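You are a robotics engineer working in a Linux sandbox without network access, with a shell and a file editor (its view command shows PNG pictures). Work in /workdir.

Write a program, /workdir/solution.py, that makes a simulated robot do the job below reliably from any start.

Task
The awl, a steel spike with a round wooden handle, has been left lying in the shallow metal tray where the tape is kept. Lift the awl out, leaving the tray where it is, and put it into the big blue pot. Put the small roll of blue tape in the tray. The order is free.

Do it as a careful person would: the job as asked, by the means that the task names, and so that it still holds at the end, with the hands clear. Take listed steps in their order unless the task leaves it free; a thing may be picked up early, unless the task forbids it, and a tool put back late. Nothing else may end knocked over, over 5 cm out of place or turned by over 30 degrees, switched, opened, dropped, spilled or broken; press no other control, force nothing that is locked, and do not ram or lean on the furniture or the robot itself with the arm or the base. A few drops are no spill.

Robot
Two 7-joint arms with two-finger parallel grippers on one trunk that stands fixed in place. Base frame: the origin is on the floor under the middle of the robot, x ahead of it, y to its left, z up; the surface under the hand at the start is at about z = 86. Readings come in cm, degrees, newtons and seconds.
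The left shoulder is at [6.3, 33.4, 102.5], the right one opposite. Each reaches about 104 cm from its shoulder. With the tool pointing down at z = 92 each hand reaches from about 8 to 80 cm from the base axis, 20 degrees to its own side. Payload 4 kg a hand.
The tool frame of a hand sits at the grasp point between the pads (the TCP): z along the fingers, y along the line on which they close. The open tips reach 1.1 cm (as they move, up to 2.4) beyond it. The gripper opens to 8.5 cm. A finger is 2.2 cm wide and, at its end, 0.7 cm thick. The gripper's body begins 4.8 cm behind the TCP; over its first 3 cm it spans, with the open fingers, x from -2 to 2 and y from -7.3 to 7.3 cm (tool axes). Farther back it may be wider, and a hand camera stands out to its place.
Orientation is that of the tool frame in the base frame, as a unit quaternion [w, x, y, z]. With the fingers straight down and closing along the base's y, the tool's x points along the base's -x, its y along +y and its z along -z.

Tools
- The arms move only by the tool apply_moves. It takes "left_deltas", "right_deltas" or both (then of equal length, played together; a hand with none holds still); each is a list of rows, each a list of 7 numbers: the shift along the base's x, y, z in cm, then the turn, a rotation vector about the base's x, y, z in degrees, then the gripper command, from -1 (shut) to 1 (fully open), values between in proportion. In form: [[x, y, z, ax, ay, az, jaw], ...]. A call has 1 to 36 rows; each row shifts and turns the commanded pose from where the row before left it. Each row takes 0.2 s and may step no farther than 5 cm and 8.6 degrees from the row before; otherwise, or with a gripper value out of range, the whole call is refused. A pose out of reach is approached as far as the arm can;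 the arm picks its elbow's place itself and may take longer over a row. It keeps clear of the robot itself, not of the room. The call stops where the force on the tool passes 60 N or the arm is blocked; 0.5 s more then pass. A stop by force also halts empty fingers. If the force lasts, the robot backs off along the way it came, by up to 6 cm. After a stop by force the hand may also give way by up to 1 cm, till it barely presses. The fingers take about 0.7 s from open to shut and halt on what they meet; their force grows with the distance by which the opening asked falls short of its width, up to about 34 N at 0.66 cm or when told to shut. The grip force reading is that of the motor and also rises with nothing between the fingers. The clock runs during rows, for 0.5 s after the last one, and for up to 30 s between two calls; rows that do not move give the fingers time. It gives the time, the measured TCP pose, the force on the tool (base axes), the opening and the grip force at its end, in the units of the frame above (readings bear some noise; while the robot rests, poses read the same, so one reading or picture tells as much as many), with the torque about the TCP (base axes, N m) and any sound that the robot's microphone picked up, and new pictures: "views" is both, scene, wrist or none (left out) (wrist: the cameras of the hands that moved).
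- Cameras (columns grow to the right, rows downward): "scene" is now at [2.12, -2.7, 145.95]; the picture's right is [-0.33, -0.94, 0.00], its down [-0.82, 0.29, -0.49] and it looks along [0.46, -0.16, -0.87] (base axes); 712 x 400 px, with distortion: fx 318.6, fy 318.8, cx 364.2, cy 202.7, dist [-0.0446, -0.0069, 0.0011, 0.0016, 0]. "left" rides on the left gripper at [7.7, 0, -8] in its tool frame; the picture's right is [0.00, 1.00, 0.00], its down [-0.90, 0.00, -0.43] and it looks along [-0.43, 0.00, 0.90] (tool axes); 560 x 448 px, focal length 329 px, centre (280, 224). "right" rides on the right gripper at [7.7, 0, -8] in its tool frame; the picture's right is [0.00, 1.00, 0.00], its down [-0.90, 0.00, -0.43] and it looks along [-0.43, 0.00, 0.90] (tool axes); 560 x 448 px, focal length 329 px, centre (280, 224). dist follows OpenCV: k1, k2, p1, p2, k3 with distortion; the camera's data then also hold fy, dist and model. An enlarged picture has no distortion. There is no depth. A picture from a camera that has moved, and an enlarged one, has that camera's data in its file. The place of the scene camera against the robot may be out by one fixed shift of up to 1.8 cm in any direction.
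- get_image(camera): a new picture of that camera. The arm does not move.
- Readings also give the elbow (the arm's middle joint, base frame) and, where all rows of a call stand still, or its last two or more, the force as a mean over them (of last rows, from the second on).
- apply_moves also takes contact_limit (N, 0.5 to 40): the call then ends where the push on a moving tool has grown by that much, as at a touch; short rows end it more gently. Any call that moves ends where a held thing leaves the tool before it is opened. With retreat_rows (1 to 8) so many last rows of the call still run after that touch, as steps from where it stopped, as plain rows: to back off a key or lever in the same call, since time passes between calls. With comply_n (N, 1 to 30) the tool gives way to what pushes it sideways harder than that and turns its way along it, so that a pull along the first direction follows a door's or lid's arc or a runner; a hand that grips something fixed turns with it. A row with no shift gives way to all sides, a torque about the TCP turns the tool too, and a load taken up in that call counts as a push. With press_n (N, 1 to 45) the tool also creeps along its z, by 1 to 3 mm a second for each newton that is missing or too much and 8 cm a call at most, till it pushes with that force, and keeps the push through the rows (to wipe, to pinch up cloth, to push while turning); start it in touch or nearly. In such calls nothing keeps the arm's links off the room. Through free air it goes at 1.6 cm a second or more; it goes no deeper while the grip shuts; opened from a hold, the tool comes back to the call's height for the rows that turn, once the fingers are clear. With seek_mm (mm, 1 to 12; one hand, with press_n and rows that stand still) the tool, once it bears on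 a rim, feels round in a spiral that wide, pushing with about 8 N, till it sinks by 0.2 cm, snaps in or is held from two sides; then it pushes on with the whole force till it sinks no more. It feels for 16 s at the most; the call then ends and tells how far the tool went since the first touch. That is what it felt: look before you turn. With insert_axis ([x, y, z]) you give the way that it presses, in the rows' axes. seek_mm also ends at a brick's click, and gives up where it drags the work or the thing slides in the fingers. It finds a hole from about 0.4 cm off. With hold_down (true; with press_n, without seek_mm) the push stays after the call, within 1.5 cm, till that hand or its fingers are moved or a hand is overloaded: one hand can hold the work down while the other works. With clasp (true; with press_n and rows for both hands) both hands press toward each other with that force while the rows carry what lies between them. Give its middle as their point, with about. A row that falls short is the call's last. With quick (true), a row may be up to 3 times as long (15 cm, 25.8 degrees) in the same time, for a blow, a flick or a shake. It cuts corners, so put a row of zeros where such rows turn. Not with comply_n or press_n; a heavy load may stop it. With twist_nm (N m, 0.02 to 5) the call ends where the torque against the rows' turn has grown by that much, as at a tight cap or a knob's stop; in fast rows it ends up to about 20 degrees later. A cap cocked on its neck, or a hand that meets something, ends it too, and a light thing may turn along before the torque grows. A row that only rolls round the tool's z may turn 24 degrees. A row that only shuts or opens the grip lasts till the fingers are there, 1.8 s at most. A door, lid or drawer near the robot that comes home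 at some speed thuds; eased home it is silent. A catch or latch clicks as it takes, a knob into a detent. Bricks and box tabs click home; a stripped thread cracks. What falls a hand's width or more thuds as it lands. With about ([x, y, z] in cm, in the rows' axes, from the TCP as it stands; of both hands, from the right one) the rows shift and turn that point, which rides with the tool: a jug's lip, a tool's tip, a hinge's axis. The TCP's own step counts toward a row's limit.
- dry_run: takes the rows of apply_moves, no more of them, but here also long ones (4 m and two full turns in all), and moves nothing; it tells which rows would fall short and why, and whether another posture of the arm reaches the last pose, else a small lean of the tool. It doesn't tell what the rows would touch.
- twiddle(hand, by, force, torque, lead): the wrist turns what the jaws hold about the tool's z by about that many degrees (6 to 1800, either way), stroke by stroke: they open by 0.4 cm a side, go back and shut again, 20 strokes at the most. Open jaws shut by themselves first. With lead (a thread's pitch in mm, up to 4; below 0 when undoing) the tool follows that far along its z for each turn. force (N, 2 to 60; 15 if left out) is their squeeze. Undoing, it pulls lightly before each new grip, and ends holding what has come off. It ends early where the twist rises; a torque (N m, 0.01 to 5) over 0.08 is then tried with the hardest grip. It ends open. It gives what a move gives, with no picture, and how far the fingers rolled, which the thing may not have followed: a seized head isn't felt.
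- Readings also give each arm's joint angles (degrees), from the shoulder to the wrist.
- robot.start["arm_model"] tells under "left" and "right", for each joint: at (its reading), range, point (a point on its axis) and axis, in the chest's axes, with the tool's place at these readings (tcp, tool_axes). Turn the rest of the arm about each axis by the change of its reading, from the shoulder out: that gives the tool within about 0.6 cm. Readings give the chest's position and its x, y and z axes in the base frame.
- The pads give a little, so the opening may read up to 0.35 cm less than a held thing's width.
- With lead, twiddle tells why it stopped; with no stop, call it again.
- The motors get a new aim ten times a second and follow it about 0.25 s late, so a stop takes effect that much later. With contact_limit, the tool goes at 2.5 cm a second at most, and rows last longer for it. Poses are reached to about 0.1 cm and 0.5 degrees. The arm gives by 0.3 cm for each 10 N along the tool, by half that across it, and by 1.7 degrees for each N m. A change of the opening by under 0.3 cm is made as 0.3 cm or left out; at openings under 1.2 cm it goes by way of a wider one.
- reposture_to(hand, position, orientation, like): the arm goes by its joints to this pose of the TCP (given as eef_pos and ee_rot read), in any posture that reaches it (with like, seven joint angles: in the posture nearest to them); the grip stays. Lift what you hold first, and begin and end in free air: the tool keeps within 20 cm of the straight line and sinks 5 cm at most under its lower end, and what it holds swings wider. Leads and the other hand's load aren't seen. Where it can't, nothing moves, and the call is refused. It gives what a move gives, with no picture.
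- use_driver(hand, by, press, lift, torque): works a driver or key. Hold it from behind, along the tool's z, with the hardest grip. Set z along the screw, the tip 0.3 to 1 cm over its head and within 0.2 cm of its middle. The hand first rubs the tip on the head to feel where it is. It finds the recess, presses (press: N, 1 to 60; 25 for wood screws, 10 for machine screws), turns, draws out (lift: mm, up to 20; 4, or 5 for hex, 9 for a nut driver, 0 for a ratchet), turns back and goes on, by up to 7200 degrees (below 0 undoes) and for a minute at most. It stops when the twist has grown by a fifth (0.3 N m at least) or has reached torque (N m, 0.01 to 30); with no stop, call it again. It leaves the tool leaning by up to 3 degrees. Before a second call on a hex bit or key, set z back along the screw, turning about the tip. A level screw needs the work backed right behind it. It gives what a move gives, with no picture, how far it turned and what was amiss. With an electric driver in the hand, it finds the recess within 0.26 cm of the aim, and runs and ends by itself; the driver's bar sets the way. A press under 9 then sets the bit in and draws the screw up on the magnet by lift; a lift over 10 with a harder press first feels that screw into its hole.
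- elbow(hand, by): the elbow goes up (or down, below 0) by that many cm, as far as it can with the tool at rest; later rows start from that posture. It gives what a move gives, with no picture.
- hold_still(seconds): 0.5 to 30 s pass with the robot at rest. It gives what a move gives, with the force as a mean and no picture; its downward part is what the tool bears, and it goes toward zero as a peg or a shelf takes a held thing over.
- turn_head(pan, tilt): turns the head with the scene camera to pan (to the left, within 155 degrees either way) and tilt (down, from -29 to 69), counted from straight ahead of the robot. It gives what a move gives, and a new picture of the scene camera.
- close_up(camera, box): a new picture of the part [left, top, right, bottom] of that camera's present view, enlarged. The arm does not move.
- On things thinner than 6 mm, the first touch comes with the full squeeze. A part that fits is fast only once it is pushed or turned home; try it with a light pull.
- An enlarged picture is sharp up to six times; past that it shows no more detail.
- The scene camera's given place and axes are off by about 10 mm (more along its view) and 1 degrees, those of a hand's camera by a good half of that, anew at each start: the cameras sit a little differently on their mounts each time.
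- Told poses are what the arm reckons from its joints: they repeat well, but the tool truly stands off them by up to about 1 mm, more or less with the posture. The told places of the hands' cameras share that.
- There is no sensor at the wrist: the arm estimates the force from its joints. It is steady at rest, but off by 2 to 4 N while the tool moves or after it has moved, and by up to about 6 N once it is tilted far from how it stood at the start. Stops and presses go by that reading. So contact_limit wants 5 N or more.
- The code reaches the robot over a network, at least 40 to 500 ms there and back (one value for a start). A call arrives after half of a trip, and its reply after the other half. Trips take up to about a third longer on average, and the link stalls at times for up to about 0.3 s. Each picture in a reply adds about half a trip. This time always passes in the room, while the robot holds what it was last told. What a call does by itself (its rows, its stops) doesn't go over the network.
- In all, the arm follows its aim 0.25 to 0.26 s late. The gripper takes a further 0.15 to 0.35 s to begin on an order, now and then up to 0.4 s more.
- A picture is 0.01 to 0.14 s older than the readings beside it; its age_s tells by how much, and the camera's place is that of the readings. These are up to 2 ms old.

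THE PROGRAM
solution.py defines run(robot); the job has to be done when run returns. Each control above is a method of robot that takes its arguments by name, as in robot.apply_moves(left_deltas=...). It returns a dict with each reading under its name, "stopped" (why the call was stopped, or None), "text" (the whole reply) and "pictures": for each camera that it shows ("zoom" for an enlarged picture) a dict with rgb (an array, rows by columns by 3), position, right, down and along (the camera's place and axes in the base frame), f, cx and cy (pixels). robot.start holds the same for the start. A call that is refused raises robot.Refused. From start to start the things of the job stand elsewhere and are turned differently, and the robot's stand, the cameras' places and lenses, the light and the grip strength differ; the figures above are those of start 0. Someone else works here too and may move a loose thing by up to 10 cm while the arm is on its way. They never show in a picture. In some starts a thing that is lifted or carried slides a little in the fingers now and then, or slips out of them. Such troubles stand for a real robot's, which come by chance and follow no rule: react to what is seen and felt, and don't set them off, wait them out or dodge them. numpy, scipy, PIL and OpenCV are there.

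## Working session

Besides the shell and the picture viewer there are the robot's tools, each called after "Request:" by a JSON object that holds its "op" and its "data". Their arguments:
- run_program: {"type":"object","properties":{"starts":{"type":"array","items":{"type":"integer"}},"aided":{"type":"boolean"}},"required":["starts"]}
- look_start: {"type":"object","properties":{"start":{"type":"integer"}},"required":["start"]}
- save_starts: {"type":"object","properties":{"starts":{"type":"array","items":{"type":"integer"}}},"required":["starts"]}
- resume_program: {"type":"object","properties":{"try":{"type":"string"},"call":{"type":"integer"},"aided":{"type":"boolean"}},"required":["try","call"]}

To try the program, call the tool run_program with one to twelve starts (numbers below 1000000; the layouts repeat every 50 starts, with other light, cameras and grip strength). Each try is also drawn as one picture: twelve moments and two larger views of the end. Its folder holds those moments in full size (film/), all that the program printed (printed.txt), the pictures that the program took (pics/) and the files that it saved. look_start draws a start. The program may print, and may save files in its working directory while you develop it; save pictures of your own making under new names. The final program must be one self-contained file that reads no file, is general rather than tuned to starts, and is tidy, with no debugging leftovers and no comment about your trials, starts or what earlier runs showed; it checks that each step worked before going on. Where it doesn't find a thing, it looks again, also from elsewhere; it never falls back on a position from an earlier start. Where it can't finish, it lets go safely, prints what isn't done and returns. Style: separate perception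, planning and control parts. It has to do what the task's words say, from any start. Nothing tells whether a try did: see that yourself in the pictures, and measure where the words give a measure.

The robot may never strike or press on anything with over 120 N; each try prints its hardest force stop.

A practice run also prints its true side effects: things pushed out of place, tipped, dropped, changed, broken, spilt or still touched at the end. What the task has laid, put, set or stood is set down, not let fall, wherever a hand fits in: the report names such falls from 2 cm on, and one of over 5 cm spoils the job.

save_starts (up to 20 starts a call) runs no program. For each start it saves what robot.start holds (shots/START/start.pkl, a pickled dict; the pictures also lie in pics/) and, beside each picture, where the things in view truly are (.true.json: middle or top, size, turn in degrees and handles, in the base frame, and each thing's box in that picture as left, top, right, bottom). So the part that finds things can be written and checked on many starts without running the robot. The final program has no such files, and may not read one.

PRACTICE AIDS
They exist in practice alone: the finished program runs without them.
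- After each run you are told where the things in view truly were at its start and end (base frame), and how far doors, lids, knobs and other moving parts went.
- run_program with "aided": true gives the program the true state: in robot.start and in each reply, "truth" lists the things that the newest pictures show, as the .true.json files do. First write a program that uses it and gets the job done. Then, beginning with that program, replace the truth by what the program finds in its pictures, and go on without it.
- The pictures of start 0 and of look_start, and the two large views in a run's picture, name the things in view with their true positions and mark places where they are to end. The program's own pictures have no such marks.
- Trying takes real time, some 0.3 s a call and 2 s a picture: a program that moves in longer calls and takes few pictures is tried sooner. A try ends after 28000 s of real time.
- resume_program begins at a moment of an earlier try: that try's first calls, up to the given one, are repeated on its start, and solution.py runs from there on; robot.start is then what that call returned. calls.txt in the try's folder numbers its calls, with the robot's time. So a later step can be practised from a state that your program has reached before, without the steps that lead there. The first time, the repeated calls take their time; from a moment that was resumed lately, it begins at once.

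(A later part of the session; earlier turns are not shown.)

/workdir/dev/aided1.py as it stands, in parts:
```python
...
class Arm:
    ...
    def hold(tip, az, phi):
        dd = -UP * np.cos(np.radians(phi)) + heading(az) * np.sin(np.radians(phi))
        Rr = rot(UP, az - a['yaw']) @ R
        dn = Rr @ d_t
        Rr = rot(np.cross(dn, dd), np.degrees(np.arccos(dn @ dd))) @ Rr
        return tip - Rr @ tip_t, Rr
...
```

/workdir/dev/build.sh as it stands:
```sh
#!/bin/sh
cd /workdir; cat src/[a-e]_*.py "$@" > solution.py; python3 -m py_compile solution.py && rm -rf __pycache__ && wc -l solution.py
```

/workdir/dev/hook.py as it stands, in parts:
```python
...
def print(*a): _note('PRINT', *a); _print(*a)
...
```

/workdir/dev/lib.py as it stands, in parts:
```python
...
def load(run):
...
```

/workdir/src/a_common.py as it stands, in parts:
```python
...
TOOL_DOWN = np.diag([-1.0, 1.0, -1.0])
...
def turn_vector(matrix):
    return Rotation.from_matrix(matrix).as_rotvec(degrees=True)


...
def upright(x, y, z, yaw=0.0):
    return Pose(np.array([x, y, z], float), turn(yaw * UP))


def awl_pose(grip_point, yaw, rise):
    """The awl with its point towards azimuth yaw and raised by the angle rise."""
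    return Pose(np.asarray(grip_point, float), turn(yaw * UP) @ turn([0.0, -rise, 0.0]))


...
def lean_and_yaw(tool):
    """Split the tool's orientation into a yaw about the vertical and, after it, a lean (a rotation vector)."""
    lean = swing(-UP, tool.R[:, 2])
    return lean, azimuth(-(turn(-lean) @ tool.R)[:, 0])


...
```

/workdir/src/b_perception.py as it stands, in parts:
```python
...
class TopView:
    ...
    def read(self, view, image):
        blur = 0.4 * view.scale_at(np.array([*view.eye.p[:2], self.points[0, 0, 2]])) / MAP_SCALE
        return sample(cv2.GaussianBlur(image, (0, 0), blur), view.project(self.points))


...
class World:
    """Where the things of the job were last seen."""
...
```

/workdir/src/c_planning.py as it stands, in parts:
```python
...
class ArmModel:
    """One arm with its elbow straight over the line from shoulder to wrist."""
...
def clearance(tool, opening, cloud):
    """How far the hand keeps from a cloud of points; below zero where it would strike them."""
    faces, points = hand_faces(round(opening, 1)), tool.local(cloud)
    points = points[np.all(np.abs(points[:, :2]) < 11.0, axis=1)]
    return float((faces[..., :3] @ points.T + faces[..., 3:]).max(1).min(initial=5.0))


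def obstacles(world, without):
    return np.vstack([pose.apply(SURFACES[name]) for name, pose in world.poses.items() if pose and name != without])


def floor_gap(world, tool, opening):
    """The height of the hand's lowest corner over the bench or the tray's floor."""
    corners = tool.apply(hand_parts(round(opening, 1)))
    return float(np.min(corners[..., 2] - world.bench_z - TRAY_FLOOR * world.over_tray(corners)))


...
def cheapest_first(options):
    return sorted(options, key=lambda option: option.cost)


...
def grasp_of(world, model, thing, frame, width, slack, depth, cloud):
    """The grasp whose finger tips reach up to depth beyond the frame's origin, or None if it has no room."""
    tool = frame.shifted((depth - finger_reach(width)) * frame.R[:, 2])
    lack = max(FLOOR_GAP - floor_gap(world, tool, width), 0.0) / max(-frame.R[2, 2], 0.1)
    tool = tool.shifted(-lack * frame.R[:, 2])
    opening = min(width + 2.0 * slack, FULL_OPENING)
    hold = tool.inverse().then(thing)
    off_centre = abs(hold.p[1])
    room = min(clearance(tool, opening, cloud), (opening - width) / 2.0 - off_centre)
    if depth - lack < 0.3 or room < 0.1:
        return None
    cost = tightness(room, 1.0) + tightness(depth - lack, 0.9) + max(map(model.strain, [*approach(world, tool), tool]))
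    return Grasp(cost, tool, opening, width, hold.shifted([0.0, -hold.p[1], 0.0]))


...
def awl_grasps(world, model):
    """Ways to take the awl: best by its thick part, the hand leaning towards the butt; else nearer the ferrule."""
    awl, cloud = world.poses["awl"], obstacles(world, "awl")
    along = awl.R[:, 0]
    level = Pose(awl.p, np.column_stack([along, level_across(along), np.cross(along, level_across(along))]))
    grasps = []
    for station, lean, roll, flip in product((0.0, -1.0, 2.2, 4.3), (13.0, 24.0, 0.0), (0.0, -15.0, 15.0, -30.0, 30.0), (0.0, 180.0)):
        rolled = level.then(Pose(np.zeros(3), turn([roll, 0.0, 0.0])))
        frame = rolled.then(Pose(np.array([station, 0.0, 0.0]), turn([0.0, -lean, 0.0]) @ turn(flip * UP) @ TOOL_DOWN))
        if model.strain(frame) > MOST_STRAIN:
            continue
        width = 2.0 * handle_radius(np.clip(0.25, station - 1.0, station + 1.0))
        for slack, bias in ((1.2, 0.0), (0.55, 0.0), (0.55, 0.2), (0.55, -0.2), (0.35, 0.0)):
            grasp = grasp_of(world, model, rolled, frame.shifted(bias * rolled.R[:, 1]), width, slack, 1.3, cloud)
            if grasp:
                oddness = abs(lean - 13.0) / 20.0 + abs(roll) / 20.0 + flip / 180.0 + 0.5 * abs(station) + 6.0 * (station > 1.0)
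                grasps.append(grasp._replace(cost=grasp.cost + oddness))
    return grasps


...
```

```bash
cd /workdir && cp -r src src_v2 && python3 - <<'EOF'
p='src/c_planning.py'; s=open(p).read()
s=s.replace("""    for station, lean, roll, flip in product((0.0, -1.0, 2.2, 4.3), (13.0, 24.0, 0.0), (0.0, -15.0, 15.0, -30.0, 30.0), (0.0, 180.0)):
""","""    stations, leans, rolls = (0.0, -1.0, 2.2, 4.3), (5.0, 18.0, -5.0), (0.0, -15.0, 15.0, -30.0, 30.0)
    for station, lean, roll, flip in product(stations, leans, rolls, (0.0, 180.0)):
""")
s=s.replace("""                oddness = abs(lean - 13.0) / 20.0 + abs(roll) / 20.0 + flip / 180.0 + 0.5 * abs(station) + 6.0 * (station > 1.0)
""","""                oddness = (abs(lean - leans[0]) / 10.0 + abs(roll) / 20.0 + flip / 180.0
                           + 0.5 * abs(station) + 6.0 * (station > 1.0))
""")
s=s.replace("width, slack, 1.3, cloud)","width, slack, 1.5, cloud)")
open(p,'w').write(s)
EOF
cat > dev/a13.py <<'EOF'
exec(open('/workdir/dev/lib.py').read())
np.set_printoptions(suppress=True,precision=2,linewidth=220)
D=load('010_start10'); m=ArmModel(D['start'],'right')
for tx,ty in ((34,0),(39,5),(44,10)):
  for off in (0,0.3,0.6,0.9,1.3,1.8,2.3):
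    w=World(86.0); awl=awl_pose([tx+off,ty+1.1,87.7],-91,7.2); w.poses.update(pot=upright(40,-30,86),tray=upright(tx,ty,86,90),awl=awl)
    G=cheapest_first(awl_grasps(w,m))
    g=G[0] if G else None
    print(tx,off,len(G),g and (round(g.cost,2),g.hold.p,g.opening,turn_vector(g.hold.R@TOOL_DOWN).round(),round(clearance(g.tool,g.opening,obstacles(w,'awl')),2),round(floor_gap(w,g.tool,2.6),2),lean_and_yaw(g.tool)))
EOF
python3 dev/a13.py
```

```text
34 0 358 (np.float64(0.61), array([0.  , 0.  , 1.36]), 3.7, array([-0.,  5., -0.]), 0.62, 0.15, (array([-12.2 ,   0.21,   0.  ]), -91.0))
34 0.3 344 (np.float64(1.27), array([0.  , 0.  , 1.36]), 3.7, array([-0.,  5., -0.]), 0.52, 0.15, (array([-12.2 ,   0.21,   0.  ]), -91.0))
34 0.6 294 (1.79, array([0.  , 0.  , 1.36]), 3.7, array([-0.,  5., -0.]), 0.23, 0.15, (array([-12.2 ,   0.21,   0.  ]), -91.0))
34 0.9 200 (np.float64(3.07), array([0.  , 0.  , 1.87]), 3.7, array([-0.,  5., -0.]), 0.29, 0.15, (array([-12.35, -14.84,   0.  ]), -90.70873375558676))
34 1.3 122 (np.float64(3.48), array([0.  , 0.  , 1.92]), 3.7, array([-0.,  5., -0.]), 0.24, 0.15, (array([-12.35, -14.84,   0.  ]), -90.70873375558676))
34 1.8 36 (np.float64(10.54), array([2.19, 0.  , 1.78]), 4.668169014084507, array([-0.,  5., -0.]), 0.49, 0.09, (array([-12.29, -29.9 ,   0.  ]), -90.40719676217225))
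34 2.3 72 (0.68, array([0.  , 0.  , 1.36]), 5.0, array([-0.,  5., -0.]), 0.53, 0.15, (array([-12.2 ,   0.21,   0.  ]), -91.0))
39 0 358 (np.float64(0.61), array([0.  , 0.  , 1.36]), 3.7, array([-0.,  5., -0.]), 0.62, 0.15, (array([-12.2 ,   0.21,   0.  ]), -91.0))
39 0.3 344 (np.float64(1.27), array([0.  , 0.  , 1.36]), 3.3, array([-0.,  5., -0.]), 0.52, 0.15, (array([-12.2 ,   0.21,   0.  ]), -91.0))
39 0.6 294 (1.8, array([0.  , 0.  , 1.36]), 3.3, array([-0.,  5., -0.]), 0.23, 0.15, (array([-12.2 ,   0.21,   0.  ]), -91.0))
39 0.9 200 (np.float64(3.07), array([0.  , 0.  , 1.87]), 3.7, array([-0.,  5., -0.]), 0.29, 0.15, (array([-12.35, -14.84,   0.  ]), -90.70873375558676))
39 1.3 122 (np.float64(3.48), array([-0.  ,  0.  ,  1.92]), 3.7, array([-0.,  5., -0.]), 0.24, 0.15, (array([-12.35, -14.84,   0.  ]), -90.70873375558676))
39 1.8 36 (np.float64(10.54), array([2.19, 0.  , 1.78]), 4.668169014084507, array([-0.,  5., -0.]), 0.49, 0.09, (array([-12.29, -29.9 ,   0.  ]), -90.40719676217225))
39 2.3 72 (0.68, array([0.  , 0.  , 1.36]), 5.0, array([-0.,  5., -0.]), 0.53, 0.15, (array([-12.2 ,   0.21,   0.  ]), -91.0))
44 0 325 (np.float64(1.44), array([-0.  ,  0.  ,  1.36]), 3.7, array([-0.,  5., -0.]), 0.62, 0.15, (array([-12.2 ,   0.21,   0.  ]), -91.0))
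44 0.3 316 (np.float64(2.1), array([0.  , 0.  , 1.36]), 3.3, array([-0.,  5., -0.]), 0.52, 0.15, (array([-12.2 ,   0.21,   0.  ]), -91.0))
44 0.6 273 (2.63, array([0.  , 0.  , 1.36]), 3.3, array([-0.,  5., -0.]), 0.23, 0.15, (array([-12.2 ,   0.21,   0.  ]), -91.0))
44 0.9 196 (np.float64(3.45), array([-0.  ,  0.  ,  1.74]), 3.7, array([ 0., -5.,  0.]), 0.35, 0.15, (array([ -2.24, -14.91,   0.  ]), -89.3966812064744))
44 1.3 122 (np.float64(3.84), array([-0.  ,  0.  ,  1.74]), 3.7, array([ 0., -5.,  0.]), 0.26, 0.15, (array([ -2.24, -14.91,   0.  ]), -89.3966812064744))
44 1.8 36 (np.float64(10.68), array([2.19, 0.  , 1.98]), 4.668169014084507, array([-0., -5.,  0.]), 0.57, 0.09, (array([ -1.82, -29.85,   0.  ]), -87.73747230754452))
44 2.3 64 (1.51, array([-0.  ,  0.  ,  1.36]), 5.0, array([-0.,  5., -0.]), 0.53, 0.15, (array([-12.2 ,   0.21,   0.  ]), -91.0))
```

```bash
cd /workdir && python3 - <<'EOF'
p='src/c_planning.py'; s=open(p).read()
s=s.replace("""    room = min(clearance(tool, opening, cloud), (opening - width) / 2.0 - off_centre)
""","""    room = min(clearance(tool, opening, cloud), clearance(tool, width, cloud), (opening - width) / 2.0 - off_centre)
""")
open(p,'w').write(s)
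EOF
sed -i 's/for tx,ty in .*/for tx,ty in ((39,5),):/; s/1.8,2.3)/1.8,2.3,2.6)/' dev/a13.py; python3 dev/a13.py; dev/build.sh dev/hook.py
```

```text
39 0 358 (np.float64(0.61), array([0.  , 0.  , 1.36]), 3.7, array([-0.,  5., -0.]), 0.62, 0.15, (array([-12.2 ,   0.21,   0.  ]), -91.0))
39 0.3 344 (np.float64(1.27), array([0.  , 0.  , 1.36]), 3.3, array([-0.,  5., -0.]), 0.52, 0.15, (array([-12.2 ,   0.21,   0.  ]), -91.0))
39 0.6 294 (1.8, array([0.  , 0.  , 1.36]), 3.3, array([-0.,  5., -0.]), 0.23, 0.15, (array([-12.2 ,   0.21,   0.  ]), -91.0))
39 0.9 200 (np.float64(3.07), array([0.  , 0.  , 1.87]), 3.7, array([-0.,  5., -0.]), 0.29, 0.15, (array([-12.35, -14.84,   0.  ]), -90.70873375558676))
39 1.3 122 (np.float64(3.48), array([-0.  ,  0.  ,  1.92]), 3.7, array([-0.,  5., -0.]), 0.24, 0.15, (array([-12.35, -14.84,   0.  ]), -90.70873375558676))
39 1.8 36 (np.float64(11.24), array([2.19, 0.  , 1.78]), 4.668169014084507, array([-0.,  5., -0.]), 0.49, 0.09, (array([-12.29, -29.9 ,   0.  ]), -90.40719676217225))
39 2.3 8 (np.float64(12.13), array([2.19, 0.  , 1.78]), 4.668169014084507, array([-0.,  5., -0.]), 0.3, 0.09, (array([-12.29, -29.9 ,   0.  ]), -90.40719676217225))
39 2.6 0 None
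1399 solution.py
```

Request:
{"op": "run_program", "data": {"starts": [18,19,20,21,22,23,24,25,26,27,28,29], "aided": true}}

```text
start 18: the program ran to its end; ended at 116 s after 91 calls; force stops 0; side effects: none; picture: runs/011_start18/film.png
truly, at the start (base frame, cm): awl middle [34.6, 7.0, 88.1], turned -91.0 degrees; slop pot middle [36.0, -9.3, 91.0], turned -90.0 degrees; insulating tape middle [26.4, 40.2, 86.9], turned 55.0 degrees; scrap tray top [34.0, 10.0, 86.4], turned -90.0 degrees; wire brush middle [49.6, 3.0, 87.8], turned -87.0 degrees; scrap tray middle [34.0, 10.0, 87.1], turned -90.0 degrees; mixing cup middle [57.0, -31.0, 89.0], turned -90.0 degrees; blue mop brush middle [66.4, 6.0, 86.8], turned -86.0 degrees; middle bench drawer middle [40.1, 4.0, 73.9], slid to 0.0 (shut 0.0, open 33.0)
truly, at the end (base frame, cm): awl middle [35.9, -9.2, 91.2], turned -75.0 degrees; slop pot middle [36.0, -9.3, 91.0], turned -90.0 degrees; insulating tape middle [34.0, 9.9, 87.3], turned 64.0 degrees; scrap tray top [34.0, 10.0, 86.4], turned -90.0 degrees; water jug middle [57.0, -57.0, 93.2], turned 10.0 degrees; stirring stick middle [54.0, -41.0, 86.1], turned -15.0 degrees; foam offcut middle [50.0, 61.9, 86.5], turned -90.0 degrees; foam offcut middle [46.0, 66.0, 86.5], turned -90.0 degrees; mixing cup middle [57.0, -31.0, 89.0], turned -90.0 degrees; sand pot middle [61.5, 47.5, 89.0], turned -90.0 degrees; right bench drawer middle [40.1, -44.7, 73.9], slid to 0.0 (shut 0.0, open 33.0); left bench drawer middle [40.1, 52.7, 73.9], slid to 0.0 (shut 0.0, open 33.0); foam offcut middle [50.0, 70.0, 86.5], turned -90.0 degrees; scrap tray middle [34.0, 10.0, 87.1], turned -90.0 degrees
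truly, parts that move: middle bench drawer slides from 0 (shut) to 330 (open) mm: 0 at the start, 0 to 0 on the way, 0 at the end; left bench drawer slides from 0 (shut) to 330 (open) mm: 0 at the start, 0 to 0 on the way, 0 at the end; right bench drawer slides from 0 (shut) to 330 (open) mm: 0 at the start, 0 to 0 on the way, 0 at the end
Done: the awl is in the pot and the tape lies in the tray.

start 19: the program ran to its end; ended at 101 s after 78 calls; force stops 0; side effects: none; picture: runs/011_start19/film.png
truly, at the start (base frame, cm): awl middle [39.6, 2.0, 88.1], turned -91.0 degrees; slop pot middle [32.6, -17.2, 91.0], turned -55.0 degrees; insulating tape middle [33.3, 22.1, 86.9], turned 87.0 degrees; scrap tray top [39.0, 5.0, 86.4], turned -90.0 degrees; wire brush middle [54.6, -2.0, 87.8], turned -87.0 degrees; scrap tray middle [39.0, 5.0, 87.1], turned -90.0 degrees; mixing cup middle [62.0, -36.0, 89.0], turned -90.0 degrees; stirring stick middle [59.0, -46.0, 86.1], turned -15.0 degrees
truly, at the end (base frame, cm): awl middle [32.7, -17.1, 91.2], turned -79.0 degrees; slop pot middle [32.6, -17.2, 91.0], turned -54.0 degrees; insulating tape middle [39.0, 5.0, 87.3], turned 73.0 degrees; scrap tray top [39.0, 5.0, 86.4], turned -90.0 degrees; foam offcut middle [51.0, 61.0, 86.5], turned -90.0 degrees; foam offcut middle [55.0, 56.9, 86.5], turned -90.0 degrees; stirring stick middle [59.0, -46.0, 86.1], turned -15.0 degrees; mixing cup middle [62.0, -36.0, 89.0], turned -90.0 degrees; water jug middle [62.0, -62.0, 93.2], turned 10.0 degrees; foam offcut middle [55.0, 65.0, 86.5], turned -90.0 degrees; left bench drawer middle [45.1, 47.7, 73.9], slid to 0.0 (shut 0.0, open 33.0); right bench drawer middle [45.1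, -49.7, 73.9], slid to 0.0 (shut 0.0, open 33.0); sand pot middle [66.5, 42.5, 89.0], turned -90.0 degrees
truly, parts that move: left bench drawer slides from 0 (shut) to 330 (open) mm: 0 at the start, 0 to 0 on the way, 0 at the end; right bench drawer slides from 0 (shut) to 330 (open) mm: 0 at the start, 0 to 0 on the way, 0 at the end; middle bench drawer slides from 0 (shut) to 330 (open) mm: 0 at the start, 0 to 0 on the way, 0 at the end
Done: the awl is in the pot and the tape lies in the tray.

start 20: the program ran to its end; ended at 132 s after 87 calls; force stops 0; side effects: none; picture: runs/011_start20/film.png
truly, at the start (base frame, cm): awl middle [34.6, 2.0, 88.1], turned -91.0 degrees; slop pot middle [34.2, -18.9, 91.0], turned -90.0 degrees; insulating tape middle [28.8, 24.6, 86.9], turned -147.0 degrees; scrap tray top [34.0, 5.0, 86.4], turned -90.0 degrees; wire brush middle [49.6, -2.0, 87.8], turned -87.0 degrees; scrap tray middle [34.0, 5.0, 87.1], turned -90.0 degrees; mixing cup middle [57.0, -36.0, 89.0], turned -90.0 degrees
truly, at the end (base frame, cm): awl middle [34.2, -18.9, 91.2], turned -74.0 degrees; slop pot middle [34.2, -19.0, 91.0], turned -90.0 degrees; insulating tape middle [34.0, 5.0, 87.3], turned -151.0 degrees; scrap tray top [34.0, 5.0, 86.4], turned -90.0 degrees; foam offcut middle [46.0, 61.0, 86.5], turned -90.0 degrees; foam offcut middle [50.0, 56.9, 86.5], turned -90.0 degrees; stirring stick middle [54.0, -46.0, 86.1], turned -15.0 degrees; mixing cup middle [57.0, -36.0, 89.0], turned -90.0 degrees; water jug middle [57.0, -62.0, 93.2], turned 10.0 degrees; foam offcut middle [50.0, 65.0, 86.5], turned -90.0 degrees; sand pot middle [61.5, 42.5, 89.0], turned -90.0 degrees; left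 bench drawer middle [40.1, 47.7, 73.9], slid to 0.0 (shut 0.0, open 33.0); right bench drawer middle [40.1, -49.7, 73.9], slid to 0.0 (shut 0.0, open 33.0)
truly, parts that move: left bench drawer slides from 0 (shut) to 330 (open) mm: 0 at the start, 0 to 0 on the way, 0 at the end; middle bench drawer slides from 0 (shut) to 330 (open) mm: 0 at the start, 0 to 0 on the way, 0 at the end; right bench drawer slides from 0 (shut) to 330 (open) mm: 0 at the start, 0 to 0 on the way, 0 at the end
Done: the awl is in the pot and the tape lies in the tray.

start 21: the program ran to its end; ended at 111 s after 87 calls; force stops 0; side effects: none; picture: runs/011_start21/film.png
truly, at the start (base frame, cm): awl middle [34.6, -3.0, 88.1], turned -91.0 degrees; slop pot middle [25.7, -30.9, 91.0], turned -147.0 degrees; insulating tape middle [30.0, 21.1, 86.9], turned -16.0 degrees; scrap tray top [34.0, 0.0, 86.4], turned -90.0 degrees; scrap tray middle [34.0, 0.0, 87.1], turned -90.0 degrees; wire brush middle [49.6, -7.0, 87.8], turned -87.0 degrees; sponge middle [65.0, 14.0, 87.6]; blue mop brush middle [66.4, -4.0, 86.8], turned -86.0 degrees; mixing cup middle [57.0, -41.0, 89.0], turned -90.0 degrees; middle bench drawer middle [40.1, -6.0, 73.9], slid to 0.0 (shut 0.0, open 33.0); stirring stick middle [54.0, -51.0, 86.1], turned -15.0 degrees; craft mat middle [78.8, 0.4, 86.1], turned -90.0 degrees; green paint brush middle [79.0, -3.1, 86.6], turned -126.0 degrees; sand pot middle [61.5, 37.5, 89.0], turned -90.0 degrees
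truly, at the end (base frame, cm): awl middle [25.7, -30.7, 91.2], turned -74.0 degrees; slop pot middle [25.8, -30.9, 91.0], turned -147.0 degrees; insulating tape middle [34.1, 0.0, 87.3], turned -17.0 degrees; scrap tray top [34.0, 0.0, 86.4], turned -90.0 degrees; foam offcut middle [46.0, 56.0, 86.5], turned -90.0 degrees; foam offcut middle [50.0, 51.9, 86.5], turned -90.0 degrees; mixing cup middle [57.0, -41.0, 89.0], turned -90.0 degrees; stirring stick middle [54.0, -51.0, 86.1], turned -15.0 degrees; foam offcut middle [50.0, 60.0, 86.5], turned -90.0 degrees; water jug middle [57.0, -67.0, 93.2], turned 10.0 degrees; sand pot middle [61.5, 37.5, 89.0], turned -90.0 degrees; left bench drawer middle [40.1, 42.7, 73.9], slid to 0.0 (shut 0.0, open 33.0); right bench drawer middle [40.1, -54.7, 73.9], slid to 0.0 (shut 0.0, open 33.0)
truly, parts that move: middle bench drawer slides from 0 (shut) to 330 (open) mm: 0 at the start, 0 to 0 on the way, 0 at the end; left bench drawer slides from 0 (shut) to 330 (open) mm: 0 at the start, 0 to 0 on the way, 0 at the end; right bench drawer slides from 0 (shut) to 330 (open) mm: 0 at the start, 0 to 0 on the way, 0 at the end
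Done: the awl is in the pot and the tape lies in the tray.

start 22: the program ran to its end; ended at 151 s after 105 calls; force stops 0; side effects: none; picture: runs/011_start22/film.png
truly, at the start (base frame, cm): awl middle [44.6, -3.0, 88.1], turned -91.0 degrees; slop pot middle [48.8, -39.9, 91.0], turned -79.0 degrees; insulating tape middle [47.4, 18.2, 86.9], turned -121.0 degrees; scrap tray top [44.0, 0.0, 86.4], turned -90.0 degrees; scrap tray middle [44.0, 0.0, 87.1], turned -90.0 degrees; wire brush middle [59.6, -7.0, 87.8], turned -87.0 degrees; mixing cup middle [67.0, -41.0, 89.0], turned -90.0 degrees
truly, at the end (base frame, cm): awl middle [48.8, -39.8, 91.2], turned -89.0 degrees; slop pot middle [48.8, -39.9, 91.0], turned -80.0 degrees; insulating tape middle [43.8, -0.2, 87.3], turned -150.0 degrees; scrap tray top [44.0, -0.2, 86.4], turned -90.0 degrees; foam offcut middle [56.0, 56.0, 86.5], turned -90.0 degrees; foam offcut middle [60.0, 51.9, 86.5], turned -90.0 degrees; foam offcut middle [60.0, 60.0, 86.5], turned -90.0 degrees; stirring stick middle [64.0, -51.0, 86.1], turned -15.0 degrees; left bench drawer middle [50.1, 42.7, 73.9], slid to 0.0 (shut 0.0, open 33.0); mixing cup middle [67.0, -41.0, 89.0], turned -90.0 degrees
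truly, parts that move: left bench drawer slides from 0 (shut) to 330 (open) mm: 0 at the start, 0 to 0 on the way, 0 at the end; middle bench drawer slides from 0 (shut) to 330 (open) mm: 0 at the start, 0 to 0 on the way, 0 at the end; right bench drawer slides from 0 (shut) to 330 (open) mm: 0 at the start, 0 to 0 on the way, 0 at the end
Trying again: the awl slipped out of the fingers.
Done: the awl is in the pot and the tape lies in the tray.

start 23: the program ran to its end; ended at 96 s after 78 calls; force stops 0; side effects: none; picture: runs/011_start23/film.png
truly, at the start (base frame, cm): awl middle [34.6, 7.0, 88.1], turned -91.0 degrees; slop pot middle [27.0, -30.9, 91.0], turned 22.0 degrees; insulating tape middle [44.3, 32.4, 86.9], turned 64.0 degrees; scrap tray top [34.0, 10.0, 86.4], turned -90.0 degrees; scrap tray middle [34.0, 10.0, 87.1], turned -90.0 degrees; mixing cup middle [57.0, -31.0, 89.0], turned -90.0 degrees; wire brush middle [49.6, 3.0, 87.8], turned -87.0 degrees; stirring stick middle [54.0, -41.0, 86.1], turned -15.0 degrees; wash pot middle [70.0, -30.0, 88.3], turned -90.0 degrees; sponge middle [65.0, 24.0, 87.6]; middle bench drawer middle [40.1, 4.0, 73.9], slid to 0.0 (shut 0.0, open 33.0); blue mop brush middle [66.4, 6.0, 86.8], turned -86.0 degrees; rinse tin middle [77.2, -11.5, 90.1], turned -90.0 degrees
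truly, at the end (base frame, cm): awl middle [27.1, -30.8, 91.2], turned -75.0 degrees; slop pot middle [27.0, -30.9, 91.0], turned 22.0 degrees; insulating tape middle [34.0, 10.0, 87.3], turned 95.0 degrees; scrap tray top [34.0, 10.0, 86.4], turned -90.0 degrees; water jug middle [57.0, -57.0, 93.2], turned 10.0 degrees; stirring stick middle [54.0, -41.0, 86.1], turned -15.0 degrees; foam offcut middle [50.0, 61.9, 86.5], turned -90.0 degrees; foam offcut middle [46.0, 66.0, 86.5], turned -90.0 degrees; mixing cup middle [57.0, -31.0, 89.0], turned -90.0 degrees; sand pot middle [61.5, 47.5, 89.0], turned -90.0 degrees; right bench drawer middle [40.1, -44.7, 73.9], slid to 0.0 (shut 0.0, open 33.0); left bench drawer middle [40.1, 52.7, 73.9], slid to 0.0 (shut 0.0, open 33.0); foam offcut middle [50.0, 70.0, 86.5], turned -90.0 degrees; scrap tray middle [34.0, 10.0, 87.1], turned -90.0 degrees
truly, parts that move: middle bench drawer slides from 0 (shut) to 330 (open) mm: 0 at the start, 0 to 0 on the way, 0 at the end; left bench drawer slides from 0 (shut) to 330 (open) mm: 0 at the start, 0 to 0 on the way, 0 at the end; right bench drawer slides from 0 (shut) to 330 (open) mm: 0 at the start, 0 to 0 on the way, 0 at the end
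Done: the awl is in the pot and the tape lies in the tray.

start 24: the program ran to its end; ended at 128 s after 105 calls; force stops 0; side effects: none; picture: runs/011_start24/film.png
truly, at the start (base frame, cm): awl middle [39.6, 2.0, 88.1], turned -91.0 degrees; slop pot middle [39.0, -38.8, 91.0], turned 40.0 degrees; insulating tape middle [46.4, 34.0, 86.9], turned -121.0 degrees; scrap tray top [39.0, 5.0, 86.4], turned -90.0 degrees; scrap tray middle [39.0, 5.0, 87.1], turned -90.0 degrees; wire brush middle [54.6, -2.0, 87.8], turned -87.0 degrees
truly, at the end (base frame, cm): awl middle [39.1, -38.8, 91.2], turned -105.0 degrees; slop pot middle [39.0, -38.9, 91.0], turned 41.0 degrees; insulating tape middle [38.8, 5.0, 87.3], turned -124.0 degrees; scrap tray top [39.0, 5.0, 86.4], turned -90.0 degrees; foam offcut middle [51.0, 61.0, 86.5], turned -90.0 degrees; foam offcut middle [55.0, 56.9, 86.5], turned -90.0 degrees; stirring stick middle [59.0, -46.0, 86.1], turned -15.0 degrees; mixing cup middle [62.0, -36.0, 89.0], turned -90.0 degrees; water jug middle [62.0, -62.0, 93.2], turned 10.0 degrees; foam offcut middle [55.0, 65.0, 86.5], turned -90.0 degrees; left bench drawer middle [45.1, 47.7, 73.9], slid to 0.0 (shut 0.0, open 33.0); right bench drawer middle [45.1, -49.7, 73.9], slid to 0.0 (shut 0.0, open 33.0); sand pot middle [66.5, 42.5, 89.0], turned -90.0 degrees
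truly, parts that move: left bench drawer slides from 0 (shut) to 330 (open) mm: 0 at the start, 0 to 0 on the way, 0 at the end; right bench drawer slides from 0 (shut) to 330 (open) mm: 0 at the start, 0 to 0 on the way, 0 at the end; middle bench drawer slides from 0 (shut) to 330 (open) mm: 0 at the start, 0 to 0 on the way, 0 at the end
Trying again: the awl slipped out of the fingers.
Done: the awl is in the pot and the tape lies in the tray.

start 25: the program ran to its end; ended at 95 s after 78 calls; force stops 0; side effects: none; picture: runs/011_start25/film.png
truly, at the start (base frame, cm): awl middle [34.6, -3.0, 88.1], turned -91.0 degrees; slop pot middle [38.6, -45.2, 91.0], turned 71.0 degrees; insulating tape middle [30.9, 23.6, 86.9], turned -64.0 degrees; scrap tray top [34.0, 0.0, 86.4], turned -90.0 degrees; scrap tray middle [34.0, 0.0, 87.1], turned -90.0 degrees; wire brush middle [49.6, -7.0, 87.8], turned -87.0 degrees; sponge middle [65.0, 14.0, 87.6]; blue mop brush middle [66.4, -4.0, 86.8], turned -86.0 degrees; mixing cup middle [57.0, -41.0, 89.0], turned -90.0 degrees; middle bench drawer middle [40.1, -6.0, 73.9], slid to 0.0 (shut 0.0, open 33.0); green paint brush middle [79.0, -3.1, 86.6], turned -126.0 degrees; craft mat middle [78.8, 0.3, 86.1], turned -90.0 degrees
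truly, at the end (base frame, cm): awl middle [38.8, -45.1, 91.2], turned -106.0 degrees; slop pot middle [38.6, -45.2, 91.0], turned 71.0 degrees; insulating tape middle [34.0, 0.0, 87.3], turned -49.0 degrees; scrap tray top [34.0, 0.0, 86.4], turned -90.0 degrees; foam offcut middle [46.0, 56.0, 86.5], turned -90.0 degrees; foam offcut middle [50.0, 51.9, 86.5], turned -90.0 degrees; mixing cup middle [57.0, -41.0, 89.0], turned -90.0 degrees; stirring stick middle [54.0, -51.0, 86.1], turned -15.0 degrees; foam offcut middle [50.0, 60.0, 86.5], turned -90.0 degrees; water jug middle [57.0, -67.0, 93.2], turned 10.0 degrees; sand pot middle [61.5, 37.5, 89.0], turned -90.0 degrees; left bench drawer middle [40.1, 42.7, 73.9], slid to 0.0 (shut 0.0, open 33.0); right bench drawer middle [40.1, -54.7, 73.9], slid to 0.0 (shut 0.0, open 33.0)
truly, parts that move: middle bench drawer slides from 0 (shut) to 330 (open) mm: 0 at the start, 0 to 0 on the way, 0 at the end; left bench drawer slides from 0 (shut) to 330 (open) mm: 0 at the start, 0 to 0 on the way, 0 at the end; right bench drawer slides from 0 (shut) to 330 (open) mm: 0 at the start, 0 to 0 on the way, 0 at the end
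Done: the awl is in the pot and the tape lies in the tray.

start 26: the program ran to its end; ended at 132 s after 91 calls; force stops 0; side effects: none; picture: runs/011_start26/film.png
truly, at the start (base frame, cm): awl middle [44.6, 2.0, 88.1], turned -91.0 degrees; slop pot middle [42.1, -29.0, 91.0], turned 161.0 degrees; insulating tape middle [52.9, 28.1, 86.9], turned 28.0 degrees; scrap tray top [44.0, 5.0, 86.4], turned -90.0 degrees; scrap tray middle [44.0, 5.0, 87.1], turned -90.0 degrees; wire brush middle [59.6, -2.0, 87.8], turned -87.0 degrees; mixing cup middle [67.0, -36.0, 89.0], turned -90.0 degrees; middle bench drawer middle [50.1, -1.0, 73.9], slid to 0.0 (shut 0.0, open 33.0)
truly, at the end (base frame, cm): awl middle [42.1, -28.8, 91.1], turned -96.0 degrees; slop pot middle [42.0, -28.9, 91.0], turned 161.0 degrees; insulating tape middle [44.0, 5.1, 87.3], turned 58.0 degrees; scrap tray top [44.0, 5.0, 86.4], turned -90.0 degrees; foam offcut middle [56.0, 61.0, 86.5], turned -90.0 degrees; foam offcut middle [60.0, 56.9, 86.5], turned -90.0 degrees; stirring stick middle [64.0, -46.0, 86.1], turned -15.0 degrees
truly, parts that move: middle bench drawer slides from 0 (shut) to 330 (open) mm: 0 at the start, 0 to 0 on the way, 0 at the end; left bench drawer slides from 0 (shut) to 330 (open) mm: 0 at the start, 0 to 0 on the way, 0 at the end; right bench drawer slides from 0 (shut) to 330 (open) mm: 0 at the start, 0 to 0 on the way, 0 at the end
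Done: the awl is in the pot and the tape lies in the tray.

start 27: the program ran to its end; ended at 134 s after 109 calls; force stops 0; side effects: none; picture: runs/011_start27/film.png
truly, at the start (base frame, cm): awl middle [44.6, -3.0, 88.1], turned -91.0 degrees; slop pot middle [38.2, -19.2, 91.0], turned 38.0 degrees; insulating tape middle [49.6, 19.8, 86.9], turned -71.0 degrees; scrap tray top [44.0, 0.0, 86.4], turned -90.0 degrees; scrap tray middle [44.0, 0.0, 87.1], turned -90.0 degrees; wire brush middle [59.6, -7.0, 87.8], turned -87.0 degrees; mixing cup middle [67.0, -41.0, 89.0], turned -90.0 degrees; middle bench drawer middle [50.1, -6.0, 73.9], slid to 0.0 (shut 0.0, open 33.0)
truly, at the end (base frame, cm): awl middle [38.1, -19.0, 91.2], turned -92.0 degrees; slop pot middle [38.2, -19.1, 91.0], turned 38.0 degrees; insulating tape middle [43.9, 0.0, 87.3], turned 14.0 degrees; scrap tray top [44.0, 0.0, 86.4], turned -90.0 degrees; foam offcut middle [56.0, 56.0, 86.5], turned -90.0 degrees; foam offcut middle [60.0, 51.9, 86.5], turned -90.0 degrees; foam offcut middle [60.0, 60.0, 86.5], turned -90.0 degrees; stirring stick middle [64.0, -51.0, 86.1], turned -15.0 degrees; left bench drawer middle [50.1, 42.7, 73.9], slid to 0.0 (shut 0.0, open 33.0); mixing cup middle [67.0, -41.0, 89.0], turned -90.0 degrees
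truly, parts that move: middle bench drawer slides from 0 (shut) to 330 (open) mm: 0 at the start, 0 to 0 on the way, 0 at the end; left bench drawer slides from 0 (shut) to 330 (open) mm: 0 at the start, 0 to 0 on the way, 0 at the end; right bench drawer slides from 0 (shut) to 330 (open) mm: 0 at the start, 0 to 0 on the way, 0 at the end
Trying again: the tape slipped out of the fingers.
Done: the awl is in the pot and the tape lies in the tray.

start 28: the program ran to its end; ended at 110 s after 89 calls; force stops 0; side effects: none; picture: runs/011_start28/film.png
truly, at the start (base frame, cm): awl middle [44.6, -3.0, 88.1], turned -91.0 degrees; slop pot middle [53.4, -40.0, 91.0], turned 6.0 degrees; insulating tape middle [52.9, 12.7, 86.9], turned -100.0 degrees; scrap tray top [44.0, 0.0, 86.4], turned -90.0 degrees; scrap tray middle [44.0, 0.0, 87.1], turned -90.0 degrees; wire brush middle [59.6, -7.0, 87.8], turned -87.0 degrees
truly, at the end (base frame, cm): awl middle [53.5, -39.9, 91.1], turned -96.0 degrees; slop pot middle [53.4, -40.0, 91.0], turned 6.0 degrees; insulating tape middle [44.0, 0.1, 87.3], turned -135.0 degrees; scrap tray top [44.0, 0.0, 86.4], turned -90.0 degrees; foam offcut middle [56.0, 56.0, 86.5], turned -90.0 degrees; foam offcut middle [60.0, 51.9, 86.5], turned -90.0 degrees; foam offcut middle [60.0, 60.0, 86.5], turned -90.0 degrees; left bench drawer middle [50.1, 42.7, 73.9], slid to 0.0 (shut 0.0, open 33.0); mixing cup middle [67.0, -41.0, 89.0], turned -90.0 degrees
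truly, parts that move: left bench drawer slides from 0 (shut) to 330 (open) mm: 0 at the start, 0 to 0 on the way, 0 at the end; middle bench drawer slides from 0 (shut) to 330 (open) mm: 0 at the start, 0 to 0 on the way, 0 at the end; right bench drawer slides from 0 (shut) to 330 (open) mm: 0 at the start, 0 to 0 on the way, 0 at the end
Done: the awl is in the pot and the tape lies in the tray.

start 29: the program ran to its end; ended at 107 s after 78 calls; force stops 0; side effects: none; picture: runs/011_start29/film.png
truly, at the start (base frame, cm): awl middle [39.6, 7.0, 88.1], turned -91.0 degrees; slop pot middle [42.3, -27.5, 91.0], turned 113.0 degrees; insulating tape middle [45.6, 29.2, 86.9], turned -33.0 degrees; scrap tray top [39.0, 10.0, 86.4], turned -90.0 degrees; scrap tray middle [39.0, 10.0, 87.1], turned -90.0 degrees; wire brush middle [54.6, 3.0, 87.8], turned -87.0 degrees
truly, at the end (base frame, cm): awl middle [42.3, -27.4, 91.2], turned -95.0 degrees; slop pot middle [42.3, -27.5, 91.0], turned 113.0 degrees; insulating tape middle [38.9, 10.0, 87.3], turned -33.0 degrees; scrap tray top [39.0, 10.0, 86.4], turned -90.0 degrees; water jug middle [62.0, -57.0, 93.2], turned 10.0 degrees; stirring stick middle [59.0, -41.0, 86.1], turned -15.0 degrees; foam offcut middle [51.0, 66.0, 86.5], turned -90.0 degrees; foam offcut middle [55.0, 61.9, 86.5], turned -90.0 degrees; right bench drawer middle [45.1, -44.7, 73.9], slid to 0.0 (shut 0.0, open 33.0); mixing cup middle [62.0, -31.0, 89.0], turned -90.0 degrees; left bench drawer middle [45.1, 52.7, 73.9], slid to 0.0 (shut 0.0, open 33.0); scrap tray middle [39.0, 10.0, 87.1], turned -90.0 degrees; sand pot middle [66.5, 47.5, 89.0], turned -90.0 degrees
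truly, parts that move: middle bench drawer slides from 0 (shut) to 330 (open) mm: 0 at the start, 0 to 0 on the way, 0 at the end; left bench drawer slides from 0 (shut) to 330 (open) mm: 0 at the start, 0 to 0 on the way, 0 at the end; right bench drawer slides from 0 (shut) to 330 (open) mm: 0 at the start, 0 to 0 on the way, 0 at the end
Done: the awl is in the pot and the tape lies in the tray.
```

```bash
cd /workdir; python3 dev/sum.py 011
```

```text
011_start18 91 z86.03 pot0.98 tray0.81 tape0.88 awl0.88 | 
011_start19 78 z85.94 pot0.88 tray0.82 tape0.84 awl0.93 | 
011_start20 87 z85.94 pot0.93 tray0.77 tape0.93 awl0.92 | 
011_start21 87 z86.00 pot0.93 tray0.81 tape0.8 awl0.87 | 
011_start22 105 z85.99 pot0.97 tray0.74 tape0.95 awl0.78 | 33:STOP(set_down) stopped in row 1 (right hand): the held thing left; 33:Trying again: the awl slipped out of the fingers.; 57:slid awl [0.02, -0.05, -0.47] [0.0, 27.0, 1.0]
011_start23 78 z85.99 pot0.97 tray0.78 tape0.96 awl0.9 | 
011_start24 105 z85.99 pot1.0 tray0.83 tape0.93 awl0.79 | 33:STOP(set_down) stopped in row 12 (right hand): the held thing lef; 33:Trying again: the awl slipped out of the fingers.; 57:slid awl [0.08, -0.02, -0.54] [0.0, 20.0, 1.0]; 97:STOP(lower) stopped in row 12 (left hand): the force on the to
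011_start25 78 z86.05 pot1.0 tray0.78 tape0.95 awl0.92 | 
011_start26 91 z86.02 pot0.9 tray0.82 tape0.88 awl0.72 | 
011_start27 109 z86.03 pot0.87 tray0.79 tape0.82 awl0.86 | 72:STOP(take) stopped in row 4 (left hand): the held thing left ; 72:Trying again: the tape slipped out of the fingers.; 93:slid tape [0.13, -0.02, -1.62] [0.0, -1.0, -0.0]
011_start28 89 z86.00 pot0.98 tray0.74 tape0.97 awl0.76 | 36:slid awl [-0.0, 0.01, -0.54] [-0.0, -2.0, 0.0]; 79:slid tape [0.14, 0.13, -0.53] [0.0, -1.0, 0.0]
011_start29 78 z86.04 pot0.87 tray0.74 tape0.92 awl0.78 | 36:slid awl [0.65, -0.04, -0.34] [0.0, 0.0, -0.0]; 70:STOP(lower) stopped in row 11 (left hand): the force on the to
```

```bash
cd /workdir && python3 dev/show.py 011_start29 18 78 | cut -c1-230
```

```text
19 look right [awl [39.6, 7.0, 88.1] -91.0 11] [pot [42.3, -27.5, 91.0] 113.0 0] [tape [45.6, 29.2, 86.9] -33.0 0] [tray [39.0, 10.0, 87.1] -90.0 0]
       find pot 1 ([42.17, -27.65, 86.04], 'x', [1.0, 0.0, 0.0], 's0.87 v0.44') 0.0s
       find awl 1 ([39.52, 11.05, 87.88], 'x', [-0.02, -1.0, 0.07], 's0.88 v1.00') 1.4s
21 apply_mov take>hover>bring_up>travel>move t33.2 r [ 39.4  11.2 103. ] w8.51 F[-1  0  0] q[ 46  36 -14  59   8  86  31] 
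22 look scene
23 look right
       find awl 2 ([39.53, 11.17, 88.33], 'x', [-0.02, -1.0, 0.06], 's0.78 v1.00') 0.0s
       find tray 2 ([38.89, 9.97, 86.04], 'x', [0.0, 1.0, 0.0], 's0.82 v1.00') 0.0s
25 apply_mov take>hover>move t37.1 r [39.3 11.4 92.5] w3.68 F[-1  0 -1] q[ 51  44 -10  64  11  80  27] 
26 look scene
27 look right
       find awl 2 ([39.56, 11.33, 88.18], 'x', [-0.02, -1.0, 0.07], 's0.79 v1.00') 0.0s
28 apply_mov take>grip>move t38.7 r [39.4 11.4 92. ] w3.68 F[-2  0 -2] q[ 51  45 -10  64  12  79  28] 
29 apply_mov take>grip>feel_towards t41.0 r [39.3 11.5 89.1] w3.68 F[-1  0 -1] q[ 51  46 -10  66  12  75  27] 
30 apply_mov take>grip>set_opening t42.8 r [39.3 11.5 89.2] w2.56 F[-1  0  0] q[ 51  46 -10  66  12  75  27] 
31 apply_mov take>move t45.0 r [39.3 11.5 93.9] w2.56 F[-1  2 -2] q[ 51  44 -10  62  11  82  28] 
33 apply_mov set_down>move t50.9 r [ 42.2 -24.4 109.2] w2.53 F[1 3 1] q[-32  15 -14 100 -41  85 119] 
34 look scene [awl [42.3, -26.4, 104.2] -90.0 52]
35 look right
36 look scene
       in hand awl ([42.18, -26.33, 104.7], 'shift', [0.65, -0.04, -0.34], 'turn', [0.0, 0.0, -0.0], 's0.87 v0.94')
       find pot 2 ([42.24, -27.59, 86.04], 'x', [1.0, 0.0, 0.0], 's0.96 v0.94') 0.0s
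37 apply_mov set_down>lower>move t52.8 r [ 42.4 -24.2 109.1] w2.53 F[1 2 3] q[-32  15 -14 100 -40  85 119] 
38 apply_mov set_down>lower>feel_towards t58.2 r [ 42.3 -24.2 100.4] w2.53 F[0 1 2] q[-32  21 -14 109 -41  72 129] 
39 look scene [awl [42.4, -26.3, 95.5] -89.0 52]
40 look right
41 look scene
       in hand awl ([42.28, -26.25, 95.71], 'shift', [0.2, 0.04, -0.17], 'turn', [-0.0, -1.0, -0.0], 's0.93 v0.94')
       find pot 2 ([42.21, -27.57, 86.04], 'x', [1.0, 0.0, 0.0], 's0.95 v0.61') 0.0s
42 apply_mov set_down>lower>feel_towards t61.7 r [ 42.2 -25.2  97. ] w2.53 F[1 2 1] q[-32  26 -12 111 -42  70 135] 
43 apply_mov set_down>release>set_opening t63.6 r [ 42.2 -25.2  97.1] w3.47 F[1 2 2] q[-32  26 -12 111 -42  70 135] 
44 apply_mov set_down>move t64.9 r [ 42.2 -27.4  99.1] w3.47 F[2 2 2] q[-34  24 -11 108 -40  75 134] 
45 apply_mov look_down_at>bring_up>travel>rise>move t67.6 r [ 42.2 -27.4 103. ] w3.47 F[-2  0  1] q[ -4  10 -15  99   2  71  79] 
47 apply_mov look_down_at>bring_up>travel>move t69.8 r [ 42.2 -27.5 109. ] w8.51 F[-1 -1 -2] q[ -1   8 -11  90   2  82  48] 
48 look right [awl [42.3, -27.4, 91.2] -95.0 45]
       find pot 1 ([42.24, -27.57, 86.04], 'x', [1.0, 0.0, 0.0], 's0.93 v1.00') 0.0s
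50 apply_mov survey>park>travel>move t72.2 r [ 30.  -44.1 114.1] w8.51 F[-1 -1  0] q[-18  -7   6  96   0  91  74] 
51 look scene
       find pot 1 ([42.26, -27.62, 86.04], 'x', [1.0, 0.0, 0.0], 's0.98 v1.00') 0.0s
       find tray 1 ([38.93, 10.02, 86.04], 'x', [0.0, 1.0, 0.0], 's0.78 v1.00') 0.0s
       find tape 1 ([45.59, 29.2, 87.09], 'x', [-0.0, 0.0, 1.0], 's1.00 v1.00') 0.0s
53 apply_mov take>hover>bring_up>travel>move t75.1 l [ 45.6  29.1 103. ] w8.51 F[-2 -1 -1] q[13 14 10 94 -2 73 27] 
54 look scene
55 look left
       find tape 2 ([45.59, 29.19, 87.07], 'x', [0.01, -0.02, 1.0], 's1.00 v1.00') 0.1s
       find tray 2 ([38.87, 9.97, 86.04], 'x', [-0.01, 1.0, 0.0], 's0.78 v1.00') 0.0s
57 apply_mov take>hover>move t78.7 l [45.5 29.3 91.5] w8.51 F[ 0 -1 -2] q[ 15  21  13 108  -6  52   1] 
58 look scene
59 look left
       find tape 2 ([45.6, 29.17, 86.99], 'x', [0.0, 0.0, 1.0], 's1.00 v1.00') 0.1s
60 apply_mov take>grip>move t80.3 l [45.6 29.2 91. ] w8.51 F[ 0  0 -1] q[ 15  22  13 108  -6  52   1] 
61 apply_mov take>grip>feel_towards t82.6 l [45.6 29.2 88. ] w8.51 F[ 1 -2 -2] q[ 16  24  14 111  -8  46   2] 
62 apply_mov take>grip>set_opening t84.8 l [45.6 29.2 88. ] w6.21 F[ 1 -2 -2] q[ 16  24  14 111  -8  46   2] 
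63 apply_mov take>move t86.3 l [45.5 29.2 92.9] w6.21 F[ 0 -2 -2] q[ 16  20  15 106  -6  54   1] 
65 apply_mov set_down>move t89.6 l [38.8  9.9 92.6] w6.21 F[-1 -1 -2] q[ 41  20   8 106  -4  54 -32] 
66 look scene [tape [38.8, 9.9, 91.5] -33.0 0]
67 look left
68 look scene
       in hand tape ([38.79, 9.93, 91.55], 'shift', [-0.03, -0.05, -0.1], 'turn', [0.0, -0.0, -0.0], 's0.99 v0.82')
       find tray 2 ([38.93, 10.0, 86.04], 'x', [0.02, 1.0, 0.0], 's0.75 v0.50') 0.0s
69 apply_mov set_down>lower>move t91.5 l [39.   9.9 92.6] w6.21 F[-1  0 -1] q[ 41  20   8 106  -3  54 -32] 
70 apply_mov set_down>lower>feel_towards t94.7 l [38.9 10.  88.4] w6.21 F[ 0 -1 -1] q[ 41  24   8 110  -4  47 -31] stopped in row 11 (left hand): the force on the tool changed by as much as was asked; the commanded pose now lies o
71 apply_mov set_down>release>set_opening t96.4 l [38.9 10.  88.4] w7.28 F[ 0 -1 -2] q[ 41  24   8 110  -4  47 -31] 
72 apply_mov set_down>move t97.5 l [38.9 10.  91.4] w7.28 F[-2 -1 -5] q[ 41  21   8 107  -3  52 -32] 
73 apply_mov look_down_at>bring_up>travel>rise>move t99.6 l [ 38.8  10.  103.1] w7.28 F[ 0 -1 -4] q[ 41  14   8  93  -2  73 -33] 
75 apply_mov look_down_at>bring_up>travel>move t103.5 l [ 39.   10.  108.9] w8.51 F[ 0 -1 -2] q[31 13 -5 84  1 83 49] 
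76 look left [tape [38.9, 10.0, 87.3] -33.0 0]
       find tray 1 ([38.9, 10.03, 86.04], 'x', [0.0, 1.0, 0.0], 's0.96 v1.00') 0.0s
       find tape 1 ([38.81, 10.02, 87.42], 'x', [0.04, -0.03, 1.0], 's0.92 v1.00') 0.0s
78 apply_mov park>travel>move t106.8 l [ 30.   44.  114.1] w8.51 F[ 0  0 -3] q[ 6 -9 26 96  4 92 69] 
       PRINT Done: the awl is in the pot and the tape lies in the tray.
```

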